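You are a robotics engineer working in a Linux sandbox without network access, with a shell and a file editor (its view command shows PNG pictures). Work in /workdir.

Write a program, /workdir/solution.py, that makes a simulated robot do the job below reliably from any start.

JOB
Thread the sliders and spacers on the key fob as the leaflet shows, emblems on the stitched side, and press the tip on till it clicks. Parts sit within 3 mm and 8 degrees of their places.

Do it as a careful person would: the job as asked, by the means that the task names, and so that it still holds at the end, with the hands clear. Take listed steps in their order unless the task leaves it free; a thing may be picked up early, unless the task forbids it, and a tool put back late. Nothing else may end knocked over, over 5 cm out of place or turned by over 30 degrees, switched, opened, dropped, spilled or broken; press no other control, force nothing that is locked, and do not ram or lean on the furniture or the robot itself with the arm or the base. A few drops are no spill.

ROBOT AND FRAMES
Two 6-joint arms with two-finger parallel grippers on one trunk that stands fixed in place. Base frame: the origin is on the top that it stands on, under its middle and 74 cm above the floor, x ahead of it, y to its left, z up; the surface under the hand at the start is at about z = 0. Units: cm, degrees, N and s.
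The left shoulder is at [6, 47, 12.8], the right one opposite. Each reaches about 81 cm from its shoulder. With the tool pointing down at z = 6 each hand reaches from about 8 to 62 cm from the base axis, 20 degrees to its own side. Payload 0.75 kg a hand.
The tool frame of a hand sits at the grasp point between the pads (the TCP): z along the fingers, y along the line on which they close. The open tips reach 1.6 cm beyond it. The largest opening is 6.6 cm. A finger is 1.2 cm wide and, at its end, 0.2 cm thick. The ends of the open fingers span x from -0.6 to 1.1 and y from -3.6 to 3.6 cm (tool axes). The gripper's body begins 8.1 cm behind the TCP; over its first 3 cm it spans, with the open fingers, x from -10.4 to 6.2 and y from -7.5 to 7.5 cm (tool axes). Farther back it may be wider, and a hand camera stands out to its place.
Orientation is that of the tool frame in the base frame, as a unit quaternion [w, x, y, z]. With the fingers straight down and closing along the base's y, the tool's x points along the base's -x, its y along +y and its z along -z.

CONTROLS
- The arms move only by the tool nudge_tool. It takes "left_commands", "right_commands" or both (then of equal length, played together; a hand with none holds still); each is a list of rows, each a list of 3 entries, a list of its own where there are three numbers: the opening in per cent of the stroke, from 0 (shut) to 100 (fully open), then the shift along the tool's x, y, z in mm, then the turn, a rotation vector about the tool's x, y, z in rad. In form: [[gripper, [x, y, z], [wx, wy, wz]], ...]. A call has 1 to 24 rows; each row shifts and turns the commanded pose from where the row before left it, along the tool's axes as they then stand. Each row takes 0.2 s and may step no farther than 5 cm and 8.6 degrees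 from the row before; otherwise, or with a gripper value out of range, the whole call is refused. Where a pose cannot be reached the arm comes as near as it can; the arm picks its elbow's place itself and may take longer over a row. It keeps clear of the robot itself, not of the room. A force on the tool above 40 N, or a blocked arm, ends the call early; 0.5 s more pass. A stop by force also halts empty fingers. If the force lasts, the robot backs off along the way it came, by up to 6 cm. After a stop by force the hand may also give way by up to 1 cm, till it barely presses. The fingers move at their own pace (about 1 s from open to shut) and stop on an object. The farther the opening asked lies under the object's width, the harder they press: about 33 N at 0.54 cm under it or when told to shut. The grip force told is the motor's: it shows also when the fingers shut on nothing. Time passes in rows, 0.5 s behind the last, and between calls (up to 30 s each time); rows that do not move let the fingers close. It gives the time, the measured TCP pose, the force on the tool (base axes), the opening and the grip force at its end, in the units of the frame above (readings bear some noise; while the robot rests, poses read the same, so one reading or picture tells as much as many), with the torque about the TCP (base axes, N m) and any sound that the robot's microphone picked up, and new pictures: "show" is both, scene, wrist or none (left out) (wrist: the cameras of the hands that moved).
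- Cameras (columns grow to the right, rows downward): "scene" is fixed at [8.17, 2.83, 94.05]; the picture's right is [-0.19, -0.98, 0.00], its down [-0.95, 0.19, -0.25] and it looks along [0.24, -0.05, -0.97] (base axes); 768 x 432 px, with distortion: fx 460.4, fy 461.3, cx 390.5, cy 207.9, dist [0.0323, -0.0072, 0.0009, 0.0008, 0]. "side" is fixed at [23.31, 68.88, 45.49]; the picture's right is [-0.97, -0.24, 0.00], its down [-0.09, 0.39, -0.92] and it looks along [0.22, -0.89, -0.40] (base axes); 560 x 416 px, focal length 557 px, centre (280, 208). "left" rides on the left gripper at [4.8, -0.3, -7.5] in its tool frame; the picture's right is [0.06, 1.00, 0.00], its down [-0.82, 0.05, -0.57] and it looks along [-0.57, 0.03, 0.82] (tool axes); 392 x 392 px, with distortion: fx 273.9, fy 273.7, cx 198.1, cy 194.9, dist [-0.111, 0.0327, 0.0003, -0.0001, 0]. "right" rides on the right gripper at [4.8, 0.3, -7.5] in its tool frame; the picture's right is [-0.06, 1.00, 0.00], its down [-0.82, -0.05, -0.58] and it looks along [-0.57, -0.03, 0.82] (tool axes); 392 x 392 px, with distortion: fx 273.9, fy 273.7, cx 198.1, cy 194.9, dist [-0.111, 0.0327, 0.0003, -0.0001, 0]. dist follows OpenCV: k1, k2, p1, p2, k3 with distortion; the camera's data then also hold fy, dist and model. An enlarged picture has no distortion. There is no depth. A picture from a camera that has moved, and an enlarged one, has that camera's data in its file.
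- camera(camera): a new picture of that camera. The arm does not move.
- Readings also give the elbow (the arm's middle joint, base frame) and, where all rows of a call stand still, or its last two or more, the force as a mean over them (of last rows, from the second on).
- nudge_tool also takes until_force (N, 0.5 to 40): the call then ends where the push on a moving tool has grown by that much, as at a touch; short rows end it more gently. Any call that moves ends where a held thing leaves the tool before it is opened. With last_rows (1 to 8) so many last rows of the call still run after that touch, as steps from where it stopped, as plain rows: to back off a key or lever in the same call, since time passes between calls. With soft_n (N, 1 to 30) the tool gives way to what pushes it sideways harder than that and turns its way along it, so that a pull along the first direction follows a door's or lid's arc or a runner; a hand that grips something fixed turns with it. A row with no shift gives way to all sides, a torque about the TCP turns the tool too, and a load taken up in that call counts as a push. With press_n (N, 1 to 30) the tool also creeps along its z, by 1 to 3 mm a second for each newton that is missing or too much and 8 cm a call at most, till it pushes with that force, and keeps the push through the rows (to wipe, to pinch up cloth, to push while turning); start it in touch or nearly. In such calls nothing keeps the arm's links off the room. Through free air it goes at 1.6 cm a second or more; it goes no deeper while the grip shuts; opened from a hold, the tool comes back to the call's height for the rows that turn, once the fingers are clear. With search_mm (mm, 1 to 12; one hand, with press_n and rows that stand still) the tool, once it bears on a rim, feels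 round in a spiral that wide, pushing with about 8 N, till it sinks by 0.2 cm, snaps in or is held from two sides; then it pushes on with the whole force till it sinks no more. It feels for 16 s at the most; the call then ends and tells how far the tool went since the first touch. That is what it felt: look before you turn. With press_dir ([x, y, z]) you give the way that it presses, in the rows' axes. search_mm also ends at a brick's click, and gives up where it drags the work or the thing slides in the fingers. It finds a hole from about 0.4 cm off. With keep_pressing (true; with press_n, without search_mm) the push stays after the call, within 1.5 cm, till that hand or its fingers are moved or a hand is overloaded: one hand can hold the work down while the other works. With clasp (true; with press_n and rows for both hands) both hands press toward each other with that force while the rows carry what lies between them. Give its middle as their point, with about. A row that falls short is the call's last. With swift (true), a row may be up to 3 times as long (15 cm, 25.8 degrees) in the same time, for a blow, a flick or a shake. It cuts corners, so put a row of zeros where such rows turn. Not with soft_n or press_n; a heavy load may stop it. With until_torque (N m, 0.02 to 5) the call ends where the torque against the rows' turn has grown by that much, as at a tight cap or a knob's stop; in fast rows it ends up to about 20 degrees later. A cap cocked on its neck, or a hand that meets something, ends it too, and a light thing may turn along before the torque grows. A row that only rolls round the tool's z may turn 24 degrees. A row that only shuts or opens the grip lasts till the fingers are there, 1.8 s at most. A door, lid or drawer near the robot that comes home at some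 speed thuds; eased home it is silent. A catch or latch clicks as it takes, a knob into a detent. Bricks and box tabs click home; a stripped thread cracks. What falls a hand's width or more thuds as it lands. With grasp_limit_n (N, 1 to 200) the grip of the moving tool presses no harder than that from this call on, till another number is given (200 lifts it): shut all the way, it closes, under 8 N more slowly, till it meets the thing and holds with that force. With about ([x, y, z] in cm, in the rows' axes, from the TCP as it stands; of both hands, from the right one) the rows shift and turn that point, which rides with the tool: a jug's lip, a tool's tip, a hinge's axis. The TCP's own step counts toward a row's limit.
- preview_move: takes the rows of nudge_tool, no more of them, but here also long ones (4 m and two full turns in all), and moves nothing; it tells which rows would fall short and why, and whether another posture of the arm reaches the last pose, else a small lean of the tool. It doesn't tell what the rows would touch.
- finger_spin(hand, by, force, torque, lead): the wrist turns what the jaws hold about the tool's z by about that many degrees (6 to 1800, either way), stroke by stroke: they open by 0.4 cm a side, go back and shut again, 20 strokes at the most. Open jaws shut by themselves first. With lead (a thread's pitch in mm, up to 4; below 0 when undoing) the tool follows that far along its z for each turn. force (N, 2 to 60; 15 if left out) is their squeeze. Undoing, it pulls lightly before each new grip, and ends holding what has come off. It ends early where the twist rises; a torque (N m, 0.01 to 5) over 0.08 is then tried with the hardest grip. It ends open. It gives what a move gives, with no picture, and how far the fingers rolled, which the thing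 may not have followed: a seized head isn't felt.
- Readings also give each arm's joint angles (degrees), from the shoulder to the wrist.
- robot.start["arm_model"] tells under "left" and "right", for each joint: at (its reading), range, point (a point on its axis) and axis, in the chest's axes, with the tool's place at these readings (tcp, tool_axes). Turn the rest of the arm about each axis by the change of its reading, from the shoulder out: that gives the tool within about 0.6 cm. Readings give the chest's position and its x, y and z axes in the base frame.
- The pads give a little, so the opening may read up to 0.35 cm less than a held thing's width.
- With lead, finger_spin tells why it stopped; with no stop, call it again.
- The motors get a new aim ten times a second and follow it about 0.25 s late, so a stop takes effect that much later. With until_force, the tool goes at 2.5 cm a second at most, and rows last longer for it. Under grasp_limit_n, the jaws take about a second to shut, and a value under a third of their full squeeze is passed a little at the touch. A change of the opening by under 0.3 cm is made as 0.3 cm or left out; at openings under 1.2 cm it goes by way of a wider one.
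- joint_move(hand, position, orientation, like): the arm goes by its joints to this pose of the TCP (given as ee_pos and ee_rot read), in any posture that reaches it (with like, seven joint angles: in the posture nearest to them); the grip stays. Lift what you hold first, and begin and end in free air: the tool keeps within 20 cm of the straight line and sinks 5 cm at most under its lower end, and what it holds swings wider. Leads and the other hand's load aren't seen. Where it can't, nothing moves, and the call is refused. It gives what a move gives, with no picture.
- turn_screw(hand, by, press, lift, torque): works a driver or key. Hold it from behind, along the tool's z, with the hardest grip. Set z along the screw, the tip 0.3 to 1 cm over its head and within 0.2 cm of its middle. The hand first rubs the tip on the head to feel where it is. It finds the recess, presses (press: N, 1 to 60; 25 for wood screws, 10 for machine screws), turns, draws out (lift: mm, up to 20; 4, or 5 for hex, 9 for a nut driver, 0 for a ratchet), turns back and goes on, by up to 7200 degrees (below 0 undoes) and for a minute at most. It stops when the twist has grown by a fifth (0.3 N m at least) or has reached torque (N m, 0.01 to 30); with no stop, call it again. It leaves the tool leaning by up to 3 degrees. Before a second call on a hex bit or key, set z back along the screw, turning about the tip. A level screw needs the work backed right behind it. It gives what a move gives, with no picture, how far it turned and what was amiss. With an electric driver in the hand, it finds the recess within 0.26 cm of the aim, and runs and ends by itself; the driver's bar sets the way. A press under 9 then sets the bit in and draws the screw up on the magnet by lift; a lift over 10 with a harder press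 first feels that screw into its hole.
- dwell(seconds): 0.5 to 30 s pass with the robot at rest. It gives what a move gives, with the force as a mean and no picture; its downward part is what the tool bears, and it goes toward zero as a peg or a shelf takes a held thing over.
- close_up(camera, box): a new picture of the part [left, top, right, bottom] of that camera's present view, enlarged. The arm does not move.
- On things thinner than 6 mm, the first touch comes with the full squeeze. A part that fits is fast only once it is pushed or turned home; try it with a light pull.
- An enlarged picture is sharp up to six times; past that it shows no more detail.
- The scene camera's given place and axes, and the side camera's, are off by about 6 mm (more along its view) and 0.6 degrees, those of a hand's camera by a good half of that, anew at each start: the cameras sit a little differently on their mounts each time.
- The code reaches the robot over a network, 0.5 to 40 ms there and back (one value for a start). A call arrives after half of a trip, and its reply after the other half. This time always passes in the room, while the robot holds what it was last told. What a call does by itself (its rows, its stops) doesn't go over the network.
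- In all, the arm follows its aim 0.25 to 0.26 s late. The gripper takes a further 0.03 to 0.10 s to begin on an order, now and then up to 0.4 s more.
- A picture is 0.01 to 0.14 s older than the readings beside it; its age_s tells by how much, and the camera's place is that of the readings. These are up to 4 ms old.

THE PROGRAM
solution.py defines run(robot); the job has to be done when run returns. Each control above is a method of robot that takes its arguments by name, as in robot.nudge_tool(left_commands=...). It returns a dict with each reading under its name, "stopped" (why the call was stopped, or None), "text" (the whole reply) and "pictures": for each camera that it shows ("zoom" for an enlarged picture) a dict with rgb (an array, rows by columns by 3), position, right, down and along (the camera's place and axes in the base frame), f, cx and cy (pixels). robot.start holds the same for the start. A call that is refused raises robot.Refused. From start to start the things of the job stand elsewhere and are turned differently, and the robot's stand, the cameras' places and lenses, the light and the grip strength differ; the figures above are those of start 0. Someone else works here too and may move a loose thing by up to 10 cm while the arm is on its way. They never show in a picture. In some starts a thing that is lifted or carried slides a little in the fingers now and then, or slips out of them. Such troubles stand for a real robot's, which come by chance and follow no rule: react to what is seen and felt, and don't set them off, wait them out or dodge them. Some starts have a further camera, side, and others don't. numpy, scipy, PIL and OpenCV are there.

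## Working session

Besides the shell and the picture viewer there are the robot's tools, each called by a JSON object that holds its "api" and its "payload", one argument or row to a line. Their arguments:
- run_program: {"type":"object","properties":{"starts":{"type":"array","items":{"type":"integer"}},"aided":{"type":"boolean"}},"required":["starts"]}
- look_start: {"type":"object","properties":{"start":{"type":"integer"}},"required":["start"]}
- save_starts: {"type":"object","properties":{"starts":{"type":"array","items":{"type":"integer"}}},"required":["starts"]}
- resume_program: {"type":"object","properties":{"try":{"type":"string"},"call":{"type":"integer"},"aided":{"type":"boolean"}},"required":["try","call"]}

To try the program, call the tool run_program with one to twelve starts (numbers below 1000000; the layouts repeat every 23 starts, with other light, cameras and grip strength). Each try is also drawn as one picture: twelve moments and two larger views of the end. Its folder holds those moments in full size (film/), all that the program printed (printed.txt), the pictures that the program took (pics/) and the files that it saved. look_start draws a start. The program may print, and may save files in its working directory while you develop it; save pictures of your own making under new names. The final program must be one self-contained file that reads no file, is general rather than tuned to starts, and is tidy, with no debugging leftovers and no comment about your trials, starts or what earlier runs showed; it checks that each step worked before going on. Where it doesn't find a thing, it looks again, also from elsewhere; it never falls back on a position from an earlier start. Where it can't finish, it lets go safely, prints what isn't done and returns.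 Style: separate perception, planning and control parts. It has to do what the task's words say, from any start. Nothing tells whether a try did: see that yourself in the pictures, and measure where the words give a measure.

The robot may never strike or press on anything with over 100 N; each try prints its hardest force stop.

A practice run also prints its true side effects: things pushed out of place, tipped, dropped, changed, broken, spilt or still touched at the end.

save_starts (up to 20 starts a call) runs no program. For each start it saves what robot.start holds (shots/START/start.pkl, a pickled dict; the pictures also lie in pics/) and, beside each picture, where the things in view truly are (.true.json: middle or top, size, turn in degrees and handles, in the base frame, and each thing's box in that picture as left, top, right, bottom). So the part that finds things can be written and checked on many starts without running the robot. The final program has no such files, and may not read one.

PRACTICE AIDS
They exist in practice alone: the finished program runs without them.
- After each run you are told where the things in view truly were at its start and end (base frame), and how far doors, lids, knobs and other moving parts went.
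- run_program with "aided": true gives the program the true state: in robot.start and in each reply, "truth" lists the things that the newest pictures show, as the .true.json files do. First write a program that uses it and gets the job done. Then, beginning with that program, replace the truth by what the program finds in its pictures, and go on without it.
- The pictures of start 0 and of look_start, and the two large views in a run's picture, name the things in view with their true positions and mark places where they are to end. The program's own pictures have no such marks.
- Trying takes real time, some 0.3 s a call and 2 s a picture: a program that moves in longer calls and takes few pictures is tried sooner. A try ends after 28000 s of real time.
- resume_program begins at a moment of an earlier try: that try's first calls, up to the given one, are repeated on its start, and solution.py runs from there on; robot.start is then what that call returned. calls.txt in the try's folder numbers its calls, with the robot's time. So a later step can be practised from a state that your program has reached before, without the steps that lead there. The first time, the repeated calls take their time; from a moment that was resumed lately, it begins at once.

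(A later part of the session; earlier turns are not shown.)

View /workdir/v/a.png

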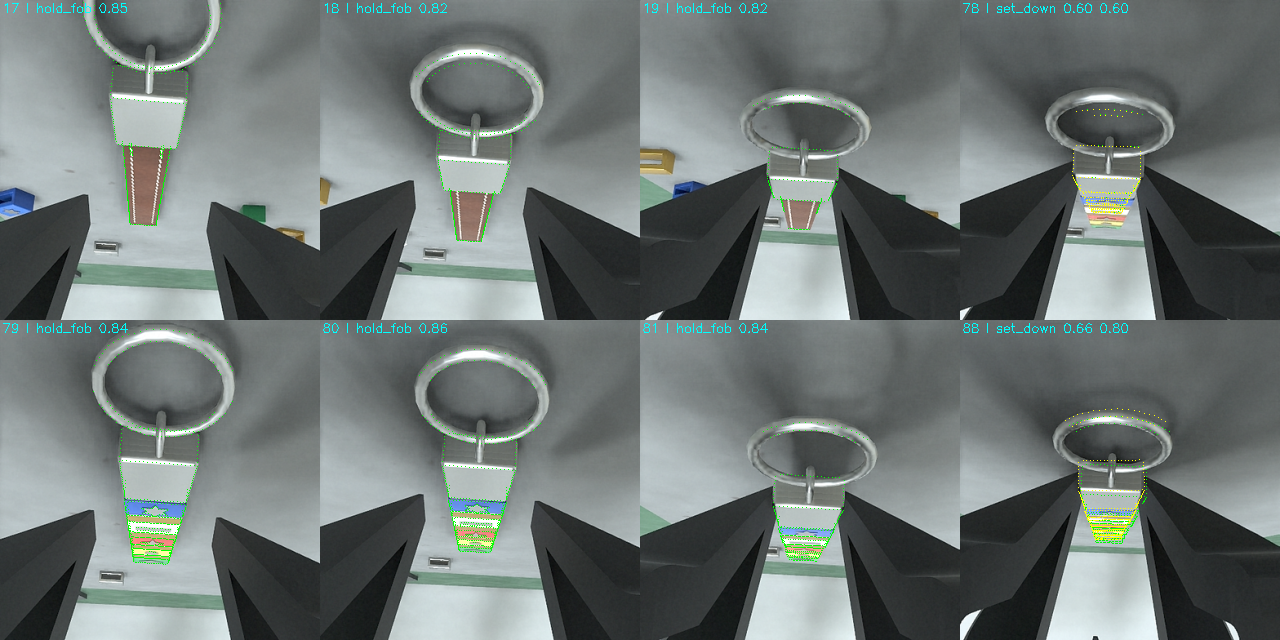

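```bash
cd /workdir; ls; wc -l src/*; cat build.sh; cat src/00_head.py src/10_edges.py src/11_things.py src/12_hand.py
```

```text
boxfit.py
build.sh
dev
kin.py
pics
runs
shots
solution.py
src
start0
tools.py
v
   142 src/00_head.py
    68 src/10_edges.py
   229 src/11_things.py
    44 src/12_hand.py
   234 src/20_view.py
    63 src/21_survey.py
   300 src/22_parts.py
   124 src/23_tracking.py
   116 src/30_kinematics.py
   392 src/40_planning.py
   259 src/50_control.py
   159 src/55_threading.py
   379 src/60_job.py
  2509 total
#!/bin/sh
cd /workdir
if [ "$1" = final ]; then cat src/[0-9]*.py > solution.py; else cat src/[0-9]*.py dev/tail.py | sed "s/^QUICK = 0/QUICK = ${1:-0}/" > solution.py; fi
python3 -c "import ast;ast.parse(open('/workdir/solution.py').read())"
"""Threads the sliders and spacers on the key fob and presses the tip on.

The left hand holds the fob up by its head while the right hand threads one part after the
other. Parts that lie out of reach or the wrong way up are first laid out on the board. All
poses come from edge models fitted to the pictures, and the same fits calibrate the arms.

Parts of this file: geometry, things, perception, kinematics, planning, control, the job.
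Units are cm and radians. A pose is a 4 x 4 matrix.
"""

import itertools
from collections import Counter
from dataclasses import dataclass, field
from functools import cached_property

import cv2
import numpy as np
from numpy.lib.stride_tricks import sliding_window_view
from scipy.optimize import least_squares, linear_sum_assignment
from scipy.spatial import ConvexHull
from scipy.spatial.transform import Rotation

DEG = np.pi / 180
X, Y, Z = np.eye(3)
LEFT, RIGHT = "left", "right"


class Trouble(Exception):
    """A step did not work."""


# ======================================================================== geometry

def unit(v):
    return v / np.maximum(np.linalg.norm(v, axis=-1, keepdims=True), 1e-12)


def rotation(vector):
    return cv2.Rodrigues(np.asarray(vector, float))[0]


def rotation_vector(matrix):
    return Rotation.from_matrix(matrix).as_rotvec()


def frame(turn=None, place=(0, 0, 0)):
    pose = np.eye(4)
    if turn is not None:
        pose[:3, :3] = turn
    pose[:3, 3] = place
    return pose


def shift(x=0.0, y=0.0, z=0.0):
    return frame(place=(x, y, z))


def spin(axis, angle):
    return frame(rotation(axis * angle))


def inverse(pose):
    return frame(pose[:3, :3].T, -pose[:3, :3].T @ pose[:3, 3])


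def transform(pose, points):
    return np.asarray(points) @ pose[:3, :3].T + pose[:3, 3]


def nudged(pose, twist):
    """The pose shifted by twist[:3] and turned about its origin by twist[3:], in the outer axes."""
    return frame(rotation(twist[3:]) @ pose[:3, :3], pose[:3, 3] + twist[:3])


def twist_between(start, end):
    return np.r_[end[:3, 3] - start[:3, 3], rotation_vector(end[:3, :3] @ start[:3, :3].T)]


def lever(pivot, point):
    """The matrix that takes a twist about a pivot to the same motion as a twist about a point."""
    matrix = np.eye(6)
    matrix[:3, 3:] = np.cross(np.eye(3), point - pivot).T
    return matrix


def covariance(doubt, pivot=0 * X, point=0 * X):
    """The covariance, at a point, of a twist about a pivot that has these standard deviations."""
    bearing = lever(pivot, point) * doubt
    return bearing @ bearing.T


def gap(one, other):
    """Distance and angle between two poses."""
    twist = twist_between(one, other)
    return np.linalg.norm(twist[:3]), np.linalg.norm(twist[3:])


def heading(direction):
    return np.arctan2(direction[1], direction[0])


def swing(start, end):
    """The smallest rotation that takes one direction to another."""
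    axis = np.cross(start, end)
    return rotation(unit(axis) * np.arctan2(np.linalg.norm(axis), start @ end))


def box_corners(half, centre=(0, 0, 0)):
    return np.array(list(itertools.product((-1, 1), repeat=3))) * half + centre


@dataclass
class Solid:
    """A convex body, given by its corners and the planes of its faces."""
    corners: np.ndarray
    normals: np.ndarray
    offsets: np.ndarray

    @classmethod
    def around(cls, corners):
        planes = np.unique(ConvexHull(corners).equations.round(5), axis=0)
        return cls(np.asarray(corners, float), planes[:, :3], planes[:, 3])

    def at(self, pose):
        normals = self.normals @ pose[:3, :3].T
        return Solid(transform(pose, self.corners), normals, self.offsets - normals @ pose[:3, 3])

    def grown(self, margin):
        return Solid(self.corners, self.normals, self.offsets - margin)

    def distance(self, points):
        """A lower bound of the distance of points from the body, negative inside it."""
        return (points @ self.normals.T + self.offsets).max(axis=-1)

    def hides(self, points, eye):
        """Whether the lines of sight from the eye to the points pass through the body."""
        start = self.normals @ eye + self.offsets
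        approach = (eye - points) @ self.normals.T
        crossing = start / np.where(np.abs(approach) < 1e-9, 1e-9, approach)
        enter = np.where(approach > -1e-9, crossing, 0).max(axis=1)
        leave = np.where(approach > -1e-9, 1, crossing).min(axis=1)
        return np.maximum(enter, 0) < np.minimum(leave, 1)


# ======================================================================== things

@dataclass
class Edges:
    """Points along the edges of a model, with the two faces that meet at each."""
    points: np.ndarray
    tangents: np.ndarray
    faces: np.ndarray
    bevels: np.ndarray
    weights: np.ndarray
    step: float
    inside: list = ()

    @classmethod
    def along(cls, lines, step, inside=()):
        """Samples lines of the form (start, end, one face, other face, bevel, weight)."""
        rows = []
        for start, end, one, other, bevel, weight in lines:
            length = np.linalg.norm(end - start)
            count = max(1, round(length / step))
            weight = weight * length / (count * step)
            for share in (np.arange(count) + 0.5) / count:
                point = start + share * (end - start)
                rows.append((point, (end - start) / length, (one, other), bevel, weight))
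        return cls(*(np.array(column, float) for column in zip(*rows)), step, inside)


def section(x, width, height):
    return np.array([(x, y * width / 2, z * height / 2)
                     for y, z in ((-1, -1), (1, -1), (1, 1), (-1, 1))])


def corners_of(sections):
    return np.vstack([section(*cut) for cut in sections])


def drawn(corners, face, weight=1.0, bevel=0.0):
    """The lines of a figure that lies in a face."""
    corners = np.asarray(corners, float) - bevel * face
    return [(start, end, face, face, bevel, weight)
            for start, end in zip(corners, np.roll(corners, -1, axis=0))]


def lofted(sections, bevel=0.0, ends=(True, True)):
    """The lines of a body with these sections along x, as (x, width, height)."""
    inward = np.zeros(len(sections))
    inward[[0, -1]] = bevel * ends[0], -bevel * ends[1]
    rings = [section(x + move, width - 2 * bevel, height - 2 * bevel)
             for (x, width, height), move in zip(sections, inward)]
    sides = [unit(np.cross(np.roll(ring, -1, axis=0) - ring, following - ring))
             for ring, following in zip(rings, rings[1:])]
    faces = [[-X] * 4, *sides, [X] * 4]
    lines = []
    for i, ring in enumerate(rings):
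        last = i == len(rings) - 1
        for k in range(4):
            if (i > 0 or ends[0]) and (not last or ends[1]):
                lines.append((ring[k], ring[(k + 1) % 4], faces[i][k], faces[i + 1][k], bevel, 1.0))
            if not last:
                lines.append((ring[k], rings[i + 1][k], sides[i][k], sides[i][k - 1], bevel, 1.0))
    return lines


def star(points, outer, inner):
    angles = np.arange(2 * points) * np.pi / points
    return np.c_[np.cos(angles), np.sin(angles)] * np.tile((outer, inner), points)[:, None]


def rectangle(length, width):
    return section(0, length, width)[:, 1:]


def moved(lines, pose):
    turn = pose[:3, :3]
    return [(transform(pose, start), transform(pose, end), turn @ one, turn @ other, bevel, weight)
            for start, end, one, other, bevel, weight in lines]


def raised(figure, height):
    return np.c_[figure, np.full(len(figure), height)]


@dataclass(eq=False)
class Shape:
    """A model: its lines, the corners of its body, how closely its edges are sampled, and the
    solids within it that hide some of them."""
    lines: list
    corners: np.ndarray = None
    step: float = 0.06
    inside: list = ()

    @cached_property
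    def fine(self):
        return Edges.along(self.lines, self.step, self.inside)

    @cached_property
    def coarse(self):
        return Edges.along(self.lines, 3.5 * self.step, self.inside)

    @cached_property
    def solid(self):
        return Solid.around(self.corners)


WIDTH, HEIGHT = 2.3, 1.1
STRAP_LENGTH, HEAD_LENGTH, HEAD_WIDTH, FOB_LENGTH = 11.5, 2.6, 2.2, 17.8
BARE_END = 1.15
BOARD_SIZE = np.array([28.0, 60.0, 1.4])
BOARD_TOP = BOARD_SIZE[2]


def mouth(x):
    return drawn(section(x, 1.86, 0.55), np.sign(x) * X, 0.9, 0.05)


def tube(length):
    """Parts have their hole along x, their width along y and their emblem toward z."""
    body = lofted([(-length / 2, WIDTH, HEIGHT), (length / 2, WIDTH, HEIGHT)], 0.06)
    return Shape(body + mouth(-length / 2) + mouth(length / 2),
                 box_corners((length / 2, WIDTH / 2, HEIGHT / 2)))


def tip_shape():
    """The tip has its mouth toward x."""
    cap = [(-1.06, 1.52, 0.92), (-0.55, 2.33, 1.135), (0.01, 2.33, 1.135)]
    sleeve = [(0.01, 2.26, 1.085), (1.06, 2.26, 1.085)]
    return Shape(lofted(cap) + lofted(sleeve, 0.07, (False, True)) + mouth(1.06),
                 corners_of([*cap[:2], sleeve[1]]))


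def leaflet_shape():
    """The leaflet stands on its origin and leans back toward x."""
    page = [(0, -21, 0), (0, 21, 0), (13.5, 21, 26.5), (13.5, -21, 26.5)]
    lines = drawn(page, unit(np.array([-26.5, 0, 13.5])))
    return Shape(lines[:2] + lines[3:], np.array(page + [(19.3, -21, 0), (19.3, 21, 0)]), 0.4)


SLIDER, SPACER, TIP = tube(1.4), tube(0.8), tip_shape()

# The fob has its origin at the end of the strap, x toward the head and the stitches toward z.
STRAP_SECTIONS = [(0, 1.5, 0.26), (0.41, 1.8, 0.5), (STRAP_LENGTH, 1.8, 0.5)]
HEAD_SECTIONS = [(x, HEAD_WIDTH, HEIGHT) for x in (STRAP_LENGTH, STRAP_LENGTH + HEAD_LENGTH)]
STITCH_LINES = [(np.array([0.95, y, 0.27]), np.array([11.25, y, 0.27]), Z, Z, 0.0, 0.5)
                for y in (-0.64, -0.56, 0.56, 0.64)]
RING_LINES = [line for radius in (1.33, 1.57)
              for line in drawn(raised(star(12, radius, radius) + (16.08, 0), 0), Z, 0.3)]
NOSE_LINES = lofted([*STRAP_SECTIONS[:2], (0.6, 1.8, 0.5)], 0, (True, False))
STRAP = Shape(lofted(STRAP_SECTIONS, 0, (True, False)), corners_of(STRAP_SECTIONS))
HEAD = Shape(lofted(HEAD_SECTIONS, 0.06), corners_of(HEAD_SECTIONS))
ENDS = Shape(NOSE_LINES + HEAD.lines + RING_LINES)
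FOB = Shape(STRAP.lines + STITCH_LINES + HEAD.lines + RING_LINES,
            corners_of([(0, WIDTH, HEIGHT), HEAD_SECTIONS[1], (FOB_LENGTH, 3.3, HEIGHT)]),
            inside=[STRAP.solid.grown(-0.04), HEAD.solid.grown(-0.1)])
FOB_SURROUNDINGS = box_corners((10, 2.3, 0.8), 8.5 * X)
BOARD = Shape(lofted([(side * BOARD_SIZE[0] / 2, *BOARD_SIZE[1:]) for side in (-1, 1)]),
              box_corners(BOARD_SIZE / 2), 0.4)
LEAFLET = leaflet_shape()


@dataclass(eq=False)
class Kind:
    """A kind of part. Its hue is in degrees, and None for white and silver."""
    name: str
    shape: Shape
    hue: float = None
    figure: np.ndarray = None

    @cached_property
    def emblem(self):
        return Shape(drawn(raised(self.figure, HEIGHT / 2 + 0.05), Z), step=0.04)

    @cached_property
    def model(self):
        if self.figure is None:
            return self.shape
        return Shape(self.shape.lines + self.emblem.lines, self.shape.corners)

    @property
    def length(self):
        return np.ptp(self.shape.corners[:, 0])

    def alike(self, pose, wanted):
        """Of the poses in which the body looks as it does in this one, the nearest to another."""
        axes = (0 * X, X) if self.shape is TIP else (0 * X, X, Y, Z)
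        return min((pose @ spin(axis, np.pi) for axis in axes), key=lambda p: gap(p, wanted)[1])


BLUE = Kind("blue slider", SLIDER, 220, star(6, 0.59, 0.31))
WHITE = Kind("white slider", SLIDER, None, rectangle(0.42, 1.6))
RED = Kind("red slider", SLIDER, 355, star(4, 0.625, 0.21))
YELLOW = Kind("yellow slider", SLIDER, 48, star(10, 0.41, 0.41))
GREEN = Kind("green slider", SLIDER, 145, star(2, 0.46, 0.825))
BRASS = Kind("brass spacer", SPACER, 44)
SILVER = Kind("silver tip", TIP)
LEAFLET_ORDER = [BLUE, BRASS, WHITE, BRASS, RED, BRASS, YELLOW, BRASS, GREEN, SILVER]


@dataclass(eq=False)
class Part:
    """A part, the evidence that its emblem is toward z, and by how many cm its place is in doubt."""
    kind: Kind
    pose: np.ndarray
    evidence: float = 0.0
    doubt: float = 0.1

    @property
    def place(self):
        return self.pose[:3, 3]

    @property
    def solid(self):
        return self.kind.shape.solid.at(self.pose)

    def weigh(self, evidence):
        self.evidence += evidence
        if self.evidence < 0:
            self.pose, self.evidence = self.pose @ spin(X, np.pi), -self.evidence


def stack_shape(parts):
    """Parts on the strap as one shape, in the fob's frame."""
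    corners = np.vstack([part.solid.corners for part in parts])
    lines = [line for part in parts for line in moved(part.kind.model.lines, part.pose)]
    return Shape(lines, corners, inside=[Solid.around(corners).grown(-0.1), *FOB.inside])


@dataclass(frozen=True)
class Load:
    """What is on the strap: a bare end, the newest part, a gap, and the others packed together."""
    kinds: tuple = ()
    bare: float = STRAP_LENGTH
    gap: float = 0.0

    @cached_property
    def parts(self):
        ends = self.bare + np.cumsum([kind.length for kind in self.kinds[::-1]])[::-1]
        ends[:-1] += self.gap
        return [Part(kind, shift(end - kind.length / 2)) for kind, end in zip(self.kinds, ends)]

    @cached_property
    def fob(self):
        """The shape of the fob with this load."""
        if not self.kinds:
            return FOB
        stack = stack_shape(self.parts)
        return Shape(FOB.lines + stack.lines, FOB.corners, inside=stack.inside)

    @property
    def variants(self):
        """This load, and as it would be with a part less or with the next one."""
        count, loads = len(self.kinds), [self]
        if count:
            loads.append(Load(self.kinds[:-1], self.bare + self.kinds[-1].length + self.gap))
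        for kind in LEAFLET_ORDER[count:count + 1]:
            loads.append(Load((*self.kinds, kind), min(self.bare - kind.length, BARE_END)))
        return loads

    def pushed(self, depth):
        """The load once something has come this far onto the strap."""
        way = max(depth - self.bare, 0)
        return Load(self.kinds, self.bare + way, max(self.gap - way, 0)) if way else self


@dataclass
class Bench:
    """What is known of the things on the table. The fob's pose is that in which it rests."""
    board: np.ndarray = None
    leaflet: np.ndarray = None
    fob: np.ndarray = None
    loose: list = field(default_factory=list)
    load: Load = Load()

    @property
    def board_solid(self):
        return BOARD.solid.at(self.board)

    def beyond_board(self, points):
        """How far points lie outside of the board, seen from above; negative over it."""
        local = transform(inverse(self.board), points)
        return (np.abs(local[..., :2]) - BOARD_SIZE[:2] / 2).max(axis=-1)

    def nearest_rim(self, point):
        """A pose on the board's nearest top edge, with x pointing off the board and z up."""
        local = transform(inverse(self.board), point)
        axis = np.argmax(np.abs(local[:2]) - BOARD_SIZE[:2] / 2)
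        outward = np.eye(3)[axis] * np.sign(local[axis])
        local[axis], local[2] = outward[axis] * BOARD_SIZE[axis] / 2, BOARD_TOP / 2
        return self.board @ frame(rotation(Z * heading(outward)), local)

    def shape(self):
        """The fob and the loose parts as one shape, in the fob's frame."""
        fob = self.load.fob
        lines = [line for part in self.loose
                 for line in moved(part.kind.shape.lines, inverse(self.fob) @ part.pose)]
        return Shape(fob.lines + lines, step=0.1, inside=fob.inside)


# The hand, in the tool frame. PAD is the middle of the line on which the finger ends bear, and
# SIGHT is the direction in which the hand's camera sees it.
STROKE = 6.6
PAD = np.array([0.285, 0.0, 1.6])
SIGHT = unit(PAD - (4.8, 0, -7.5))
DOWN = np.diag([-1.0, 1.0, -1.0])
BODY_BOXES = [((3.2, 7.5, 1.6), (0, 0, -9.3)), ((1.5, 2.0, 1.5), (4.8, 0, -8.6)),
              ((4.1, 2.3, 2.2), (-7, 0, -11.3)), ((3.5, 3.5, 6.0), (0, 0, -16.5))]
BODY_SOLIDS = [Solid.around(box_corners(*box)) for box in BODY_BOXES]
BODY_POINTS = np.vstack([
    np.array(list(itertools.product(*(np.linspace(-side, side, int(side / 2) + 2) for side in half))))
    + centre for half, centre in BODY_BOXES])
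FOREARM_RADIUS = 4.0


def finger_points(side, backs):
    """Points on a shut finger, at these distances behind its end."""
    return np.array([(x, side * y, PAD[2] - back) for back in backs
                     for x in np.linspace(-0.22 - 0.33 * back, 0.79 + 0.3 * back, 3)
                     for y in (0.094 * back, 0.16 + 0.45 * back)])


FINGER_BACKS = (0, 0.3, 0.6, 0.9, 1.2, 1.6, 2.0, 2.6, 3.4, 4.5, 6.0)
FINGER_POINTS = np.vstack([finger_points(side, FINGER_BACKS) for side in (-1, 1)])
FINGER_TRAVEL = np.repeat([-Y / 2, Y / 2], len(FINGER_POINTS) // 2, axis=0)
FINGER_SOLIDS = {side: Solid.around(finger_points(side, (0, 6))) for side in (-1, 1)}


def finger_solids(pose, opening):
    return [solid.at(pose @ shift(y=side * opening / 2)) for side, solid in FINGER_SOLIDS.items()]


def finger_shape(opening):
    """The edges of the fingers that stand out against the table in the hand's own camera."""
    face, lines = unit(X - Z), []
    for side in (-1, 1):
        near, far, outer, far_back, outer_back = np.array([
            (0.79, -0.01, 1.6), (-0.22, -0.01, 1.6), (0.79, 0.14, 1.6),
            (-1.37, 0.32, -1.9), (1.11, 1.275, -0.4)]) * (1, side, 1) + side * opening / 2 * Y
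        lines += [(start, end, face, face, 0.0, 1.0) for start, end in
                  ((near, far), (near, outer), (far, far_back), (outer, outer_back))]
    return Shape(lines)
```

```bash
cd /workdir; cat src/60_job.py
```

```text
# ======================================================================== the job

SURE = 0.25
STEPS, SETBACKS = 40, 6


class Job:
    def __init__(self, robot):
        self.hands = {name: Hand(robot, arm) for name, arm in Drive(robot).arms.items()}
        self.overhead = Overhead(robot)
        self.bench = Bench()
        linkages = {name: hand.arm.linkage for name, hand in self.hands.items()}
        self.planner = Planner(linkages, self.bench)
        self.calibrated = set()
        self.threader = None

    @property
    def remaining(self):
        return LEAFLET_ORDER[len(self.bench.load.kinds):]

    @property
    def missing(self):
        known = Counter(part.kind for part in self.bench.loose)
        return list((Counter(self.remaining) - known).elements())

    def other(self, hand):
        return self.hands[LEFT if hand.name == RIGHT else RIGHT]

    # ---- getting about

    def travel(self, hand, pose, opening=None):
        other = self.other(hand)
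        tall = self.planner.tall(*arm_solids(other.arm.linkage, other.pose, other.arm.opening))
        path = self.planner.route(hand.name, hand.pose, pose, opening or hand.arm.opening, tall)
        if gap(hand.pose, path[0])[0] > 0.5:
            hand.move(path[0], 1.2)
        if opening:
            hand.arm.grip = 100 * opening / STROKE
        hand.follow(path[1:] or path)
        hand.go(pose, ROUGH)

    def park(self, hand):
        if gap(hand.pose, PARKED[hand.name])[0] > 5:
            self.travel(hand, PARKED[hand.name])

    def use(self, name):
        """Gives a hand, calibrated if the fob is known, with the other one out of its way."""
        hand = self.hands[name]
        if not self.threader:
            self.park(self.other(hand))
        if name not in self.calibrated and self.bench.fob is not None:
            self.calibrate(hand)
        return hand

    def hover(self, name, point, distance, closings):
        """Gives a hand once its camera looks down at a point, or None if it cannot."""
        pose = self.planner.vantage(name, point, distance, closings)
        if pose is None:
            return None
        hand = self.use(name)
        self.travel(hand, pose, STROKE)
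        return hand

    # ---- looking

    def survey(self):
        """Finds all things anew, with the hands out of the way."""
        self.clear_hands()
        bench = self.bench
        view = self.overhead.survey(bench)
        fob = find_fob(view, bench)
        if fob.share < 0.45:
            bench.fob = self.search_fob()
            fob = find_fob(view, bench)
        if fob.share > 0.35:
            bench.load, bench.fob = read_load(view, bench.load.variants, fob.pose, (), 1.6)
        covers = [LEAFLET.solid.at(bench.leaflet), FOB.solid.at(bench.fob)]
        found = find_parts(view, bench, work_area(bench.board), self.remaining, covers,
                           FLAT_DOUBT, board_colour(view, bench))
        for part, known in itertools.product(found, bench.loose):
            if part.kind is known.kind and agrees(part.kind, part.pose, known.pose):
                part.weigh(np.sign(part.pose[:3, 2] @ known.pose[:3, 2]) * known.evidence)
        bench.loose = found

    def look_around(self, spots, radius):
        """Views from the hands of the surroundings of spots, which are given on the board."""
        for spot in transform(self.bench.board, raised(spots, BOARD_TOP / 2)):
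            hand = self.hover(LEFT if spot[1] > 0 else RIGHT, spot, 1.4 * radius, [Y, -Y, X, -X])
            if hand:
                area = raised(rectangle(2 * radius, 2 * radius), 0) + spot
                yield hand, hand.look(area), area

    def search_fob(self):
        self.bench.fob = None
        for _, view, _ in self.look_around([(0, 0), (0, -14), (0, 14)], 16):
            fob = find_fob(view, self.bench)
            if fob.share > 0.55:
                return fob.pose
        raise Trouble("the fob is not in sight")

    def search_parts(self):
        """Looks for the missing parts with the hands' cameras, and tells whether all were found."""
        bench = self.bench
        spots = [(x, y) for y in (-28, -14, 0, 14, 28) for x in (-12, 1, 14)]
        for hand, view, area in self.look_around(spots, 9):
            covers = hand.fingers + self.planner.obstacles(BOARD_TOP) + self.planner.tall()
            doubt = 2 * hand.calibration.doubt(area.mean(axis=0)) + FLAT_DOUBT
            for part in find_parts(view, bench, area, self.missing, covers, doubt, hand.grey):
                part.pose, part.doubt = seated(part.kind.shape, part.pose), 1.0
                bench.loose.append(part)
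            if not self.missing:
                return True
        return False

    def calibrate(self, hand):
        """Finds how a hand lies off its readings from a look at the fob."""
        bench = self.bench
        across = unit(np.cross(Z, bench.fob[:3, 0]))
        middle = transform(bench.fob, FOB_LENGTH / 2 * X)
        pose = self.planner.vantage(hand.name, middle, 13, [across, -across])
        if pose is None:
            raise Trouble(f"the {hand.name} hand cannot get over the fob")
        self.travel(hand, pose, STROKE)
        view = hand.look(bench.board_solid.corners)
        found = find_bench(view, bench, hand.fingers)
        if judge(view, bench.load.fob.fine, found.pose, hand.fingers).share < 0.7:
            raise Trouble(f"the {hand.name} camera does not find the fob")
        hand.calibration.learn(found, bench.fob, covariance(RESTING + [0.1, 0.1, 0, 0, 0, 0.01]))
        hand.grey = board_colour(hand.placed(view), bench)
        self.calibrated.add(hand.name)

    def look_at(self, hand, part):
        """Looks at a loose part from close by, and tells whether it lay as it was thought to."""
        bench, kind = self.bench, part.kind
        doubt = np.hypot(hand.calibration.doubt(part.place), [part.doubt] * 2 + [0] * 4)
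        reach = float(np.clip(3 * doubt[:3].max(), 1.4, 2.0))
        view = hand.look(transform(frame(hand.pose[:3, :3], part.place), box_corners(reach + 1.2)))
        covers = hand.fingers + self.planner.obstacles(BOARD_TOP, [part])
        seen = sight(view, bench, part.place, reach, [kind], covers,
                     2 * doubt + [1, 1, 0, 0, 0, 0.3], hand.grey, part.pose).get(kind)
        if seen is None or seen.merit < LEAST_MERIT:
            raise Trouble(f"the {kind.name} is not where it was")
        pose = kind.alike(seen.part.pose, part.pose)
        unmoved = (agrees(kind, pose, part.pose)
                   and gap(pose, part.pose)[0] < 3 * np.linalg.norm(doubt[:3]))
        hiding = with_board(covers, bench, kind.shape, pose)
        found = fit(view, kind.shape.fine, pose, np.repeat([0.6, 0.15], 3), 0.1, hiding)
        if not unmoved:
            part.pose, part.evidence, part.doubt = seated(kind.shape, found.pose), 0.0, 2.0
        part.weigh(emblem_evidence(view, kind, found.pose, hiding))
        found.pose = kind.alike(found.pose, part.pose)
        spread = covariance((LEANING if leans(part.pose) else RESTING)
                            + part.doubt * np.array([1, 1, 0, 0, 0, 0.5]))
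        part.pose = seated(kind.shape, hand.calibration.learn(found, part.pose, spread))
        part.doubt = 0.12
        return unmoved

    def inspect(self, part):
        """Looks at a slider from several sides, till it is sure which way its emblem faces."""
        for closing in (Y, X, -X, -Y):
            hand = self.hover(RIGHT, part.place, 5, [closing])
            if hand:
                self.look_at(hand, part)
            if part.evidence >= SURE:
                return
        part.evidence = SURE

    def look_at_fob(self, hand):
        bench = self.bench
        view = hand.look(transform(bench.fob, FOB_SURROUNDINGS))
        head, origin = transform(bench.fob, [HEAD.corners.mean(axis=0), 0 * X])
        spread = covariance([0.1, 0.1, 0.03, 0.006, 0.006, 0.015], head, origin)
        doubt = 1.5 * hand.calibration.doubt(head) + np.repeat([0.2, 0], 3)
        seeming = Belief(bench.fob, spread).loosened(doubt, head)
        found = track(view, bench.load.fob, seeming, hand.fingers)
        if found.share < 0.55:
            raise Trouble("the fob is not where it was")
        bench.fob = hand.calibration.learn(found, bench.fob, spread)

    # ---- handling parts

    def approach(self, grasp, part):
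        """Looks at a part from above a grasp, and tells whether that, moved with it, still suits."""
        hand = self.use(grasp.hand)
        self.travel(hand, shift(z=HOVER) @ grasp.pose, grasp.opening)
        before = part.pose
        unmoved = self.look_at(hand, part)
        grasp.pose = part.pose @ inverse(part.kind.alike(before, part.pose)) @ grasp.pose
        return unmoved and part.pose[:3, 2] @ before[:3, 2] > 0

    def take(self, grasp, part):
        hand = self.hands[grasp.hand]
        hand.go(shift(z=1.5) @ grasp.pose)
        hand.go(grasp.pose)
        held = inverse(hand.pose) @ part.pose
        if not hand.close(grasp.width):
            hand.release(grasp.opening)
            raise Trouble(f"the {part.kind.name} was not grasped")
        held[1, 3] = 0
        hand.part, hand.grasp = part, grasp
        hand.held = Belief(held, covariance([0.15, 0.05, 0.15, 0.03, 0.08, 0.03]))
        self.bench.loose.remove(part)
        hand.move(shift(z=HOVER) @ hand.pose)

    def set_down(self, hand, pose):
        """Brings what a hand holds down to the board, with the tool at this pose."""
        if np.greater(gap(shift(z=LIFT) @ pose, hand.pose), (1.5, 8 * DEG)).any():
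            self.travel(hand, shift(z=1.5) @ pose)
        hand.go(shift(z=0.4) @ pose)
        hand.move(shift(z=-0.1) @ pose, 0.25)

    def lay_out(self, move):
        part, grasp, planner = move.part, move.grasp, self.planner
        if not self.approach(grasp, part):
            return
        hand = self.hands[grasp.hand]
        self.take(grasp, part)
        hand.look_at_part(hand.look(transform(hand.pose, box_corners(1.8, PAD))))
        move = planner.placement(part, grasp, hand.held.pose, planner.holding_solids()) or move
        self.set_down(hand, move.release)
        part.pose, part.doubt = move.rest, 0.4
        self.bench.loose.append(part)
        hand.release(grasp.width + 1.0)
        self.look_at(hand, part)

    def thread(self):
        hand = self.hands[RIGHT]
        forward = inverse(frame(DOWN) @ spin(Y, -THREADING_LEANS[1]))
        hand.held.pose = hand.part.kind.alike(hand.held.pose, forward)
        self.travel(hand, self.threader.tool(-Threader.RUN_UP))
        self.threader.thread()

    # ---- handling the fob

    def hold_fob(self):
        bench, hand = self.bench, self.use(LEFT)
        grasp = self.planner.fob_grasp(bench.fob, self.planner.obstacles(BOARD_TOP, fob=False))
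        if grasp is None:
            raise Trouble("the fob's head is out of reach")
        held = grasp.relative_to(bench.fob)
        self.travel(hand, shift(z=HOVER) @ grasp.pose, grasp.opening)
        for rise in (1.5, 0):
            self.look_at_fob(hand)
            hand.go(shift(z=rise) @ bench.fob @ inverse(held))
        if not hand.close(HEAD_WIDTH):
            hand.release(grasp.opening)
            raise Trouble("the fob was not grasped")
        hand.grasp, grasp.pose = grasp, hand.pose
        self.threader = Threader(hand, self.hands[RIGHT], bench)
        hand.go(shift(z=LIFT) @ hand.pose, ROUGH)
        hand.arm.relax()
        self.threader.look_along(hand, 0.15)

    def free_fob(self, place=None):
        """Lays the fob down at a place or where it lay, and elsewhere if something is under it."""
        if not self.threader:
            return
        self.park(self.hands[RIGHT])
        bench, hand, threader = self.bench, self.hands[LEFT], self.threader
        places = [bench.fob if place is None else place]
        tool = inverse(hand.grasp.relative_to(bench.fob))
        try:
            while hand.holds(HEAD_WIDTH):
                self.set_down(hand, places[-1] @ tool)
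                threader.look_along(hand, 0.35)
                if threader.rise < 2.5 * DEG or len(places) == 3:
                    bench.fob = seated(FOB, threader.fob.pose)
                    return
                places.append(self.planner.fob_place(places))
            raise Trouble("the fob is no longer held")
        finally:
            self.threader = None
            hand.release(HEAD_WIDTH + 1.2)

    def move_fob(self):
        place = self.planner.fob_place([self.bench.fob])
        self.hold_fob()
        self.free_fob(place)
        self.survey()

    def clear_hands(self):
        """Puts back what the hands hold, and takes them out of the way."""
        for hand in self.hands.values():
            if hand.part:
                if hand.holds(hand.grasp.width):
                    self.set_down(hand, hand.grasp.pose)
                hand.release(hand.grasp.opening)
        self.free_fob()
        for name in (RIGHT, LEFT):
            self.park(self.hands[name])

    # ---- the order of the work

    def prepare(self):
        """Takes a step toward having all parts ready for the right hand; False if they are."""
        bench, planner = self.bench, self.planner
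        holding = planner.holding_solids()
        awkward = planner.in_the_lane(bench.fob) + [
            part for part in bench.loose if not planner.threading_grasp(part, holding)]
        unsure = [part for part in bench.loose
                  if part.kind.figure is not None and part.evidence < SURE]
        cramped = not self.threader and planner.station_cost(bench.fob, []) > 1.5
        if not (self.missing or awkward or unsure or cramped):
            return False
        if self.threader:
            self.free_fob()
        elif self.missing:
            if not self.search_parts():
                name = self.missing[0].name
                self.move_fob()
                raise Trouble(f"the {name} is not in sight")
        elif cramped and planner.fob_grasp(bench.fob, planner.obstacles(BOARD_TOP, fob=False)):
            self.move_fob()
        elif awkward:
            move = next(filter(None, map(planner.move, awkward)), None)
            if move is None:
                self.move_fob()
                raise Trouble(f"the {awkward[0].kind.name} cannot be grasped")
            self.lay_out(move)
        elif unsure:
            self.inspect(unsure[0])
        else:
            raise Trouble("the fob's head is out of reach")
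        return True

    def thread_next(self):
        if self.threader and abs(self.threader.rise) > 4 * DEG:
            self.free_fob()
        if not self.threader:
            if RIGHT not in self.calibrated:
                self.use(RIGHT)
            self.hold_fob()
        holding = self.planner.holding_solids()
        grasps = {part: self.planner.threading_grasp(part, holding)
                  for part in self.bench.loose if part.kind is self.remaining[0]}
        part = min(grasps, key=lambda part: grasps[part].cost if grasps[part] else np.inf)
        if grasps[part] and self.approach(grasps[part], part):
            if part.kind.figure is None or part.evidence >= SURE:
                self.take(grasps[part], part)
                self.thread()

    def attempt(self):
        """Looks at how things stand and goes on from there. Tells whether the job was seen done."""
        self.survey()
        if not self.remaining:
            return True
        for _ in range(STEPS):
            if self.remaining and not self.prepare():
                self.thread_next()
        return False

    def give_up(self):
        try:
            self.clear_hands()
        except Trouble:
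            for hand in self.hands.values():
                hand.arm.set_grip(STROKE)
        print("Not done:", ", ".join(kind.name for kind in self.remaining) or "the last check")

    def run(self):
        for hand in self.hands.values():
            hand.learn_mount()
        most, setbacks = 0, 0
        while setbacks < SETBACKS:
            try:
                if self.attempt():
                    print("Done: all parts are on the fob, and the tip has clicked.")
                    return
            except Trouble as trouble:
                print(f"Looking again, as {trouble}.")
            count = len(self.bench.load.kinds)
            most, setbacks = max(most, count), 0 if count > most else setbacks + 1
        self.give_up()


def run(robot):
    Job(robot).run()
```

```bash
cd /workdir; cat src/55_threading.py src/23_tracking.py
```

```text
class Threader:
    """Threads what the right hand holds on the fob that the left hand holds up.

    The depth of a part tells how far the strap has entered it, and is negative before that.
    """
    RUN_UP = 3.0
    ASIDE = [(0, 0), (0, 0), (0, 0.12), (0, -0.12), (0.12, 0), (-0.12, 0)]

    def __init__(self, left, right, bench):
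        self.left, self.right, self.bench = left, right, bench
        self.holder = left.pose
        self.belief = Belief(bench.fob, covariance(np.repeat([0.1, 0.03], 3),
                                                   transform(left.pose, PAD), bench.fob[:3, 3]))

    @property
    def fob(self):
        """The belief in the fob's pose, which follows the left hand."""
        pose = self.left.pose @ inverse(self.holder) @ self.belief.pose
        return Belief(pose, self.belief.spread)

    @property
    def rise(self):
        """The angle at which the strap rises toward its end."""
        return -np.arcsin(self.fob.pose[2, 0])

    @property
    def mouth(self):
        """The pose of the held part's mouth in the tool frame."""
        return self.right.held.pose @ shift(self.right.part.kind.length / 2)

    @property
    def offset(self):
        """The depth of the held part, and how far its mouth is beside the strap and above it."""
        return (inverse(self.fob.pose) @ self.right.pose @ self.mouth)[:3, 3]

    def tool(self, depth):
        return self.fob.pose @ shift(depth) @ inverse(self.mouth)

    def believe(self, fob):
        self.holder, self.belief = self.left.pose, fob

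    def find_fob(self, view, covers, doubt):
        """Finds the fob, which may seem to be off by so many cm, or by more if it has slipped."""
        if not self.left.holds(HEAD_WIDTH):
            raise Trouble("the fob is no longer held")
        covers = [*covers, *self.right.fingers, *self.left.fingers]
        for doubt in (doubt, 0.6):
            fob = self.fob.loosened(doubt * np.repeat([1, 0.06], 3), self.fob.place)
            found = track(view, self.bench.load.fob, fob, covers)
            if found.share > 0.7 and fob.surprise(found) < 20:
                break
        if found.share < 0.55:
            raise Trouble("the fob is not where it was")
        self.believe(fob.updated(found))
        return covers

    def look_along(self, hand, doubt):
        """Looks at the whole fob with an empty hand or the one that holds it."""
        view = hand.look(transform(self.fob.pose, FOB_SURROUNDINGS))
        return view, self.find_fob(view, [], doubt)

    def look(self, doubt=0.06):
        """Looks at the held part and the fob together."""
        right = self.right
        view = right.look(np.vstack([transform(self.fob.pose, box_corners((8, 2, 0.8), 7.5 * X)),
                                     transform(right.pose, box_corners(1.4, PAD))]))
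        right.look_at_part(view)
        self.find_fob(view, [right.part.kind.shape.solid.at(right.pose @ right.held.pose)], doubt)

    def advance(self, depth, aside=(0, 0)):
        """Moves on to a depth. Of a small miss across the strap, half is put down to chance."""
        way = (depth, *aside) - self.offset
        way[1:] -= np.clip(way[1:], -0.1, 0.1) / 2
        self.right.arm.advance(self.fob.pose[:3, :3] @ way)
        self.bench.load = self.bench.load.pushed(self.offset[0])

    def line_up(self, aside):
        """Brings the mouth up to the strap's end, and tells whether it faces that."""
        self.right.move(self.tool(-self.RUN_UP + 0.6))
        for depths in ((-1.9, -1.45), (-0.85, -0.3)):
            for depth in depths:
                self.advance(depth, aside)
            self.look()
        return np.abs(self.offset[1:] - aside).max() < 0.17

    def enter(self, aside):
        """Moves the part over the strap's end, and tells whether that went in."""
        self.advance(0.15, aside)
        self.advance(0.75, np.array(aside) / 2)
        self.look(0.1)
        depth, *across = self.offset
        free_way = 0.22 if self.right.part.kind is SILVER else 0.45
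        return depth > free_way and np.abs(across).max() < 0.22

    def back_off(self):
        """Draws the hand back along the strap, clear of its end."""
        way = (self.RUN_UP + self.offset[0]) * self.fob.pose[:3, 0]
        self.right.move(shift(*-way) @ self.right.pose, 0.5)

    def put_on(self):
        self.look(0.35)
        for aside in self.ASIDE:
            if self.line_up(aside) and self.enter(aside):
                return
            self.back_off()
            self.look(0.15)
        raise Trouble(f"the {self.right.part.kind.name} does not go on the strap")

    def slide_on(self):
        depth = self.right.part.kind.length + BARE_END
        for _ in range(3):
            if self.offset[0] < depth - 0.15:
                self.advance(depth, self.offset[1:])

    def press_on(self, clicks):
        """Presses the tip and the fob together, harder and harder, till there is another click."""
        drive, along = self.left.arm.drive, self.fob.pose[:3, 0]
        aims = {name: arm.aim for name, arm in drive.arms.items()}

        def press(forces):
            drive.send({name: [drive.arms[name].pushing(aims[name], sense * force * along)
                               for force in forces] for name, sense in ((LEFT, -1), (RIGHT, 1))})

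        force = 0
        while force < 18 and drive.clicks == clicks:
            force += 2
            press((force - 1, force))
        press(np.linspace(force, 2, force // 2 + 1))
        if drive.clicks == clicks:
            raise Trouble("the tip does not click")

    def check(self, load):
        """Looks at the fob from above, to see that it bears this load."""
        self.bench.load = load
        view, covers = self.look_along(self.right, 0.2)
        self.bench.load, pose = read_load(view, load.variants[:2], self.fob.pose, covers, 1.0)
        self.believe(Belief(pose, self.fob.spread))
        if self.bench.load.kinds != load.kinds:
            raise Trouble(f"the {load.kinds[-1].name} is not on the strap")
        self.find_fob(view, [], 0.1)

    def thread(self):
        right, kind, clicks = self.right, self.right.part.kind, self.right.arm.drive.clicks
        try:
            self.put_on()
            if kind is SILVER:
                self.press_on(clicks)
            else:
                self.slide_on()
        except Trouble:
            if right.holds(WIDTH):
                self.back_off()
            raise
        load = Load((*self.bench.load.kinds, kind), self.offset[0] - kind.length,
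                    0.25 * (kind is BRASS))
        right.release(WIDTH + 1.0)
        self.check(load)


RESTING = np.array([0, 0, 0.03, 0.005, 0.005, 0])
LEANING = np.array([0, 0, 0.15, 0.1, 0.1, 0])


def spread_out(pose, *ways):
    """The pose shifted over a grid. Each way is a step and how many cm to go on either side."""
    lines = [np.outer(np.arange(-count, count + 1), step)
             for step, count in ((step, round(far / np.linalg.norm(step))) for step, far in ways)]
    return [pose @ shift(*sum(steps)) for steps in itertools.product(*lines)]


def promising(view, shape, poses, covers, reach, count):
    """The few among many poses at which most of a shape's edges have an edge within reach."""
    def promise(pose):
        line = outline(view, shape.coarse, pose, covers)
        if not len(line.pixels):
            return 0.0
        width = max(reach * view.scale(pose[:3, 3]), 2.0)
        offsets, sureness = find_edges(view, line, width)
        return line.lengths @ (sureness * np.exp(-(1.5 * offsets / width) ** 2) - 0.15)

    return sorted(poses, key=promise)[-count:]


def find_fingers(view, opening):
    """Where the fingers are against their nominal place, in a view given in the tool frame."""
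    shape = finger_shape(opening)
    poses = spread_out(np.eye(4), (0.2 * X, 0.8), (0.2 * Y, 0.8), (0.35 * Z, 0.7))
    return best_fit(view, shape.fine, promising(view, shape, poses, (), 0.18, 6),
                    np.repeat([0.6, 0.005], 3), 0.18)


def find_bench(view, bench, covers):
    """Fits all that lies on the bench as one, in the fob's frame, in a view whose pose is unsure."""
    shape, middle = bench.shape(), shift(FOB_LENGTH / 2)
    matcher = Matcher(view, (bench.fob @ middle)[:3, 3], 16, 4.5, 8)
    tries = [matcher.slide(shape.coarse, bench.fob @ middle @ shift(z=rise) @ spin(Z, turn * DEG)
                           @ inverse(middle), covers)
             for turn in range(-8, 9, 2) for rise in (-2, -1, 0, 1, 2)]
    poses = [pose for _, pose in sorted(tries, key=lambda found: -found[0])[:4]]
    doubt = np.repeat([2, 0.1], 3)
    first = best_fit(view, shape.coarse, poses, doubt, 0.9, covers)
    return best_fit(view, shape.fine, jogged(first.pose, 0.3 * X, 0.3 * Y), doubt, 0.3, covers)


@dataclass
class Belief:
    """A pose, and the covariance of the twist by which it may be off."""
    pose: np.ndarray
    spread: np.ndarray

    @property
    def place(self):
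        return self.pose[:3, 3]

    def doubt_along(self, direction):
        return np.sqrt(direction @ self.spread[:3, :3] @ direction)

    def loosened(self, doubt, pivot):
        return Belief(self.pose, self.spread + covariance(doubt, pivot, self.place))

    def surprise(self, found):
        twist = twist_between(self.pose, found.pose)
        return twist @ np.linalg.solve(self.spread + found.noise, twist)

    def updated(self, found):
        gain = self.spread @ np.linalg.inv(self.spread + found.noise)
        return Belief(nudged(self.pose, gain @ twist_between(self.pose, found.pose)),
                      self.spread - gain @ self.spread)


def track(view, shape, belief, covers):
    """Fits a shape about where it is believed to be."""
    step, prior = 0.2, belief.spread / 9
    ways = [(step * belief.pose[:3, :3].T @ axis, np.clip(3 * belief.doubt_along(axis), step, 1.6))
            for axis in view.pose[:3, :2].T]
    starts = promising(view, shape, spread_out(belief.pose, *ways), covers, 0.8 * step, 4)
    fits = [fit(view, shape.fine, pose, prior, 0.8 * step, covers, belief.pose) for pose in starts]
    fits.append(fit(view, shape.fine, belief.pose, prior, 0.4 * step, covers))
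    best = max(fits, key=lambda found: found.support - belief.surprise(found) / 6)
    return fit(view, shape.fine, best.pose, prior, 0.06, covers, belief.pose)


def slid(view, shape, pose, covers, offsets):
    """Of these offsets along x, the one with which a shape agrees best with the picture."""
    return max(offsets, key=lambda x: judge(view, shape.fine, pose @ shift(x), covers).support)


def measure_load(view, load, pose, covers, reach):
    """Amends a load and the fob's pose, whose pieces may each be off along the strap."""
    offsets = np.arange(-reach, reach, 0.05)
    moves = []
    for parts in (load.parts[-1:], load.parts[:-1]):
        if parts:
            stack = stack_shape(parts)
            moves.append(slid(view, stack, pose, covers, offsets))
            covers = [*covers, stack.solid.at(pose @ shift(moves[-1]))]
    if not moves:
        return Load(), pose
    at_ends = slid(view, ENDS, pose, covers, offsets)
    space = max(load.gap + moves[-1] - moves[0], 0)
    return Load(load.kinds, load.bare + moves[0] - at_ends, space), pose @ shift(at_ends)


def read_load(view, loads, pose, covers, reach):
    """Measures which of these loads the fob bears. The first is the likeliest."""
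    def merit(load, pose):
        found = judge(view, load.fob.fine, pose, covers)
        return found.length * (found.share - 0.55) + 0.5 * (load.kinds == loads[0].kinds)

    readings = [measure_load(view, load, pose, covers, reach) for load in loads]
    return max(readings, key=lambda reading: merit(*reading))


def seated(shape, pose):
    """The nearest pose in which a shape stands flat on the board or the table, unless it leans."""
    if leans(pose):
        return pose
    up = max([*pose[:3, :3].T, *-pose[:3, :3].T], key=lambda axis: axis[2])
    turn = swing(up, Z) @ pose[:3, :3]
    floor = 0.0 if lies_low(shape, pose) else BOARD_TOP
    return frame(turn, (*pose[:2, 3], floor - (shape.corners @ turn[2]).min()))
```

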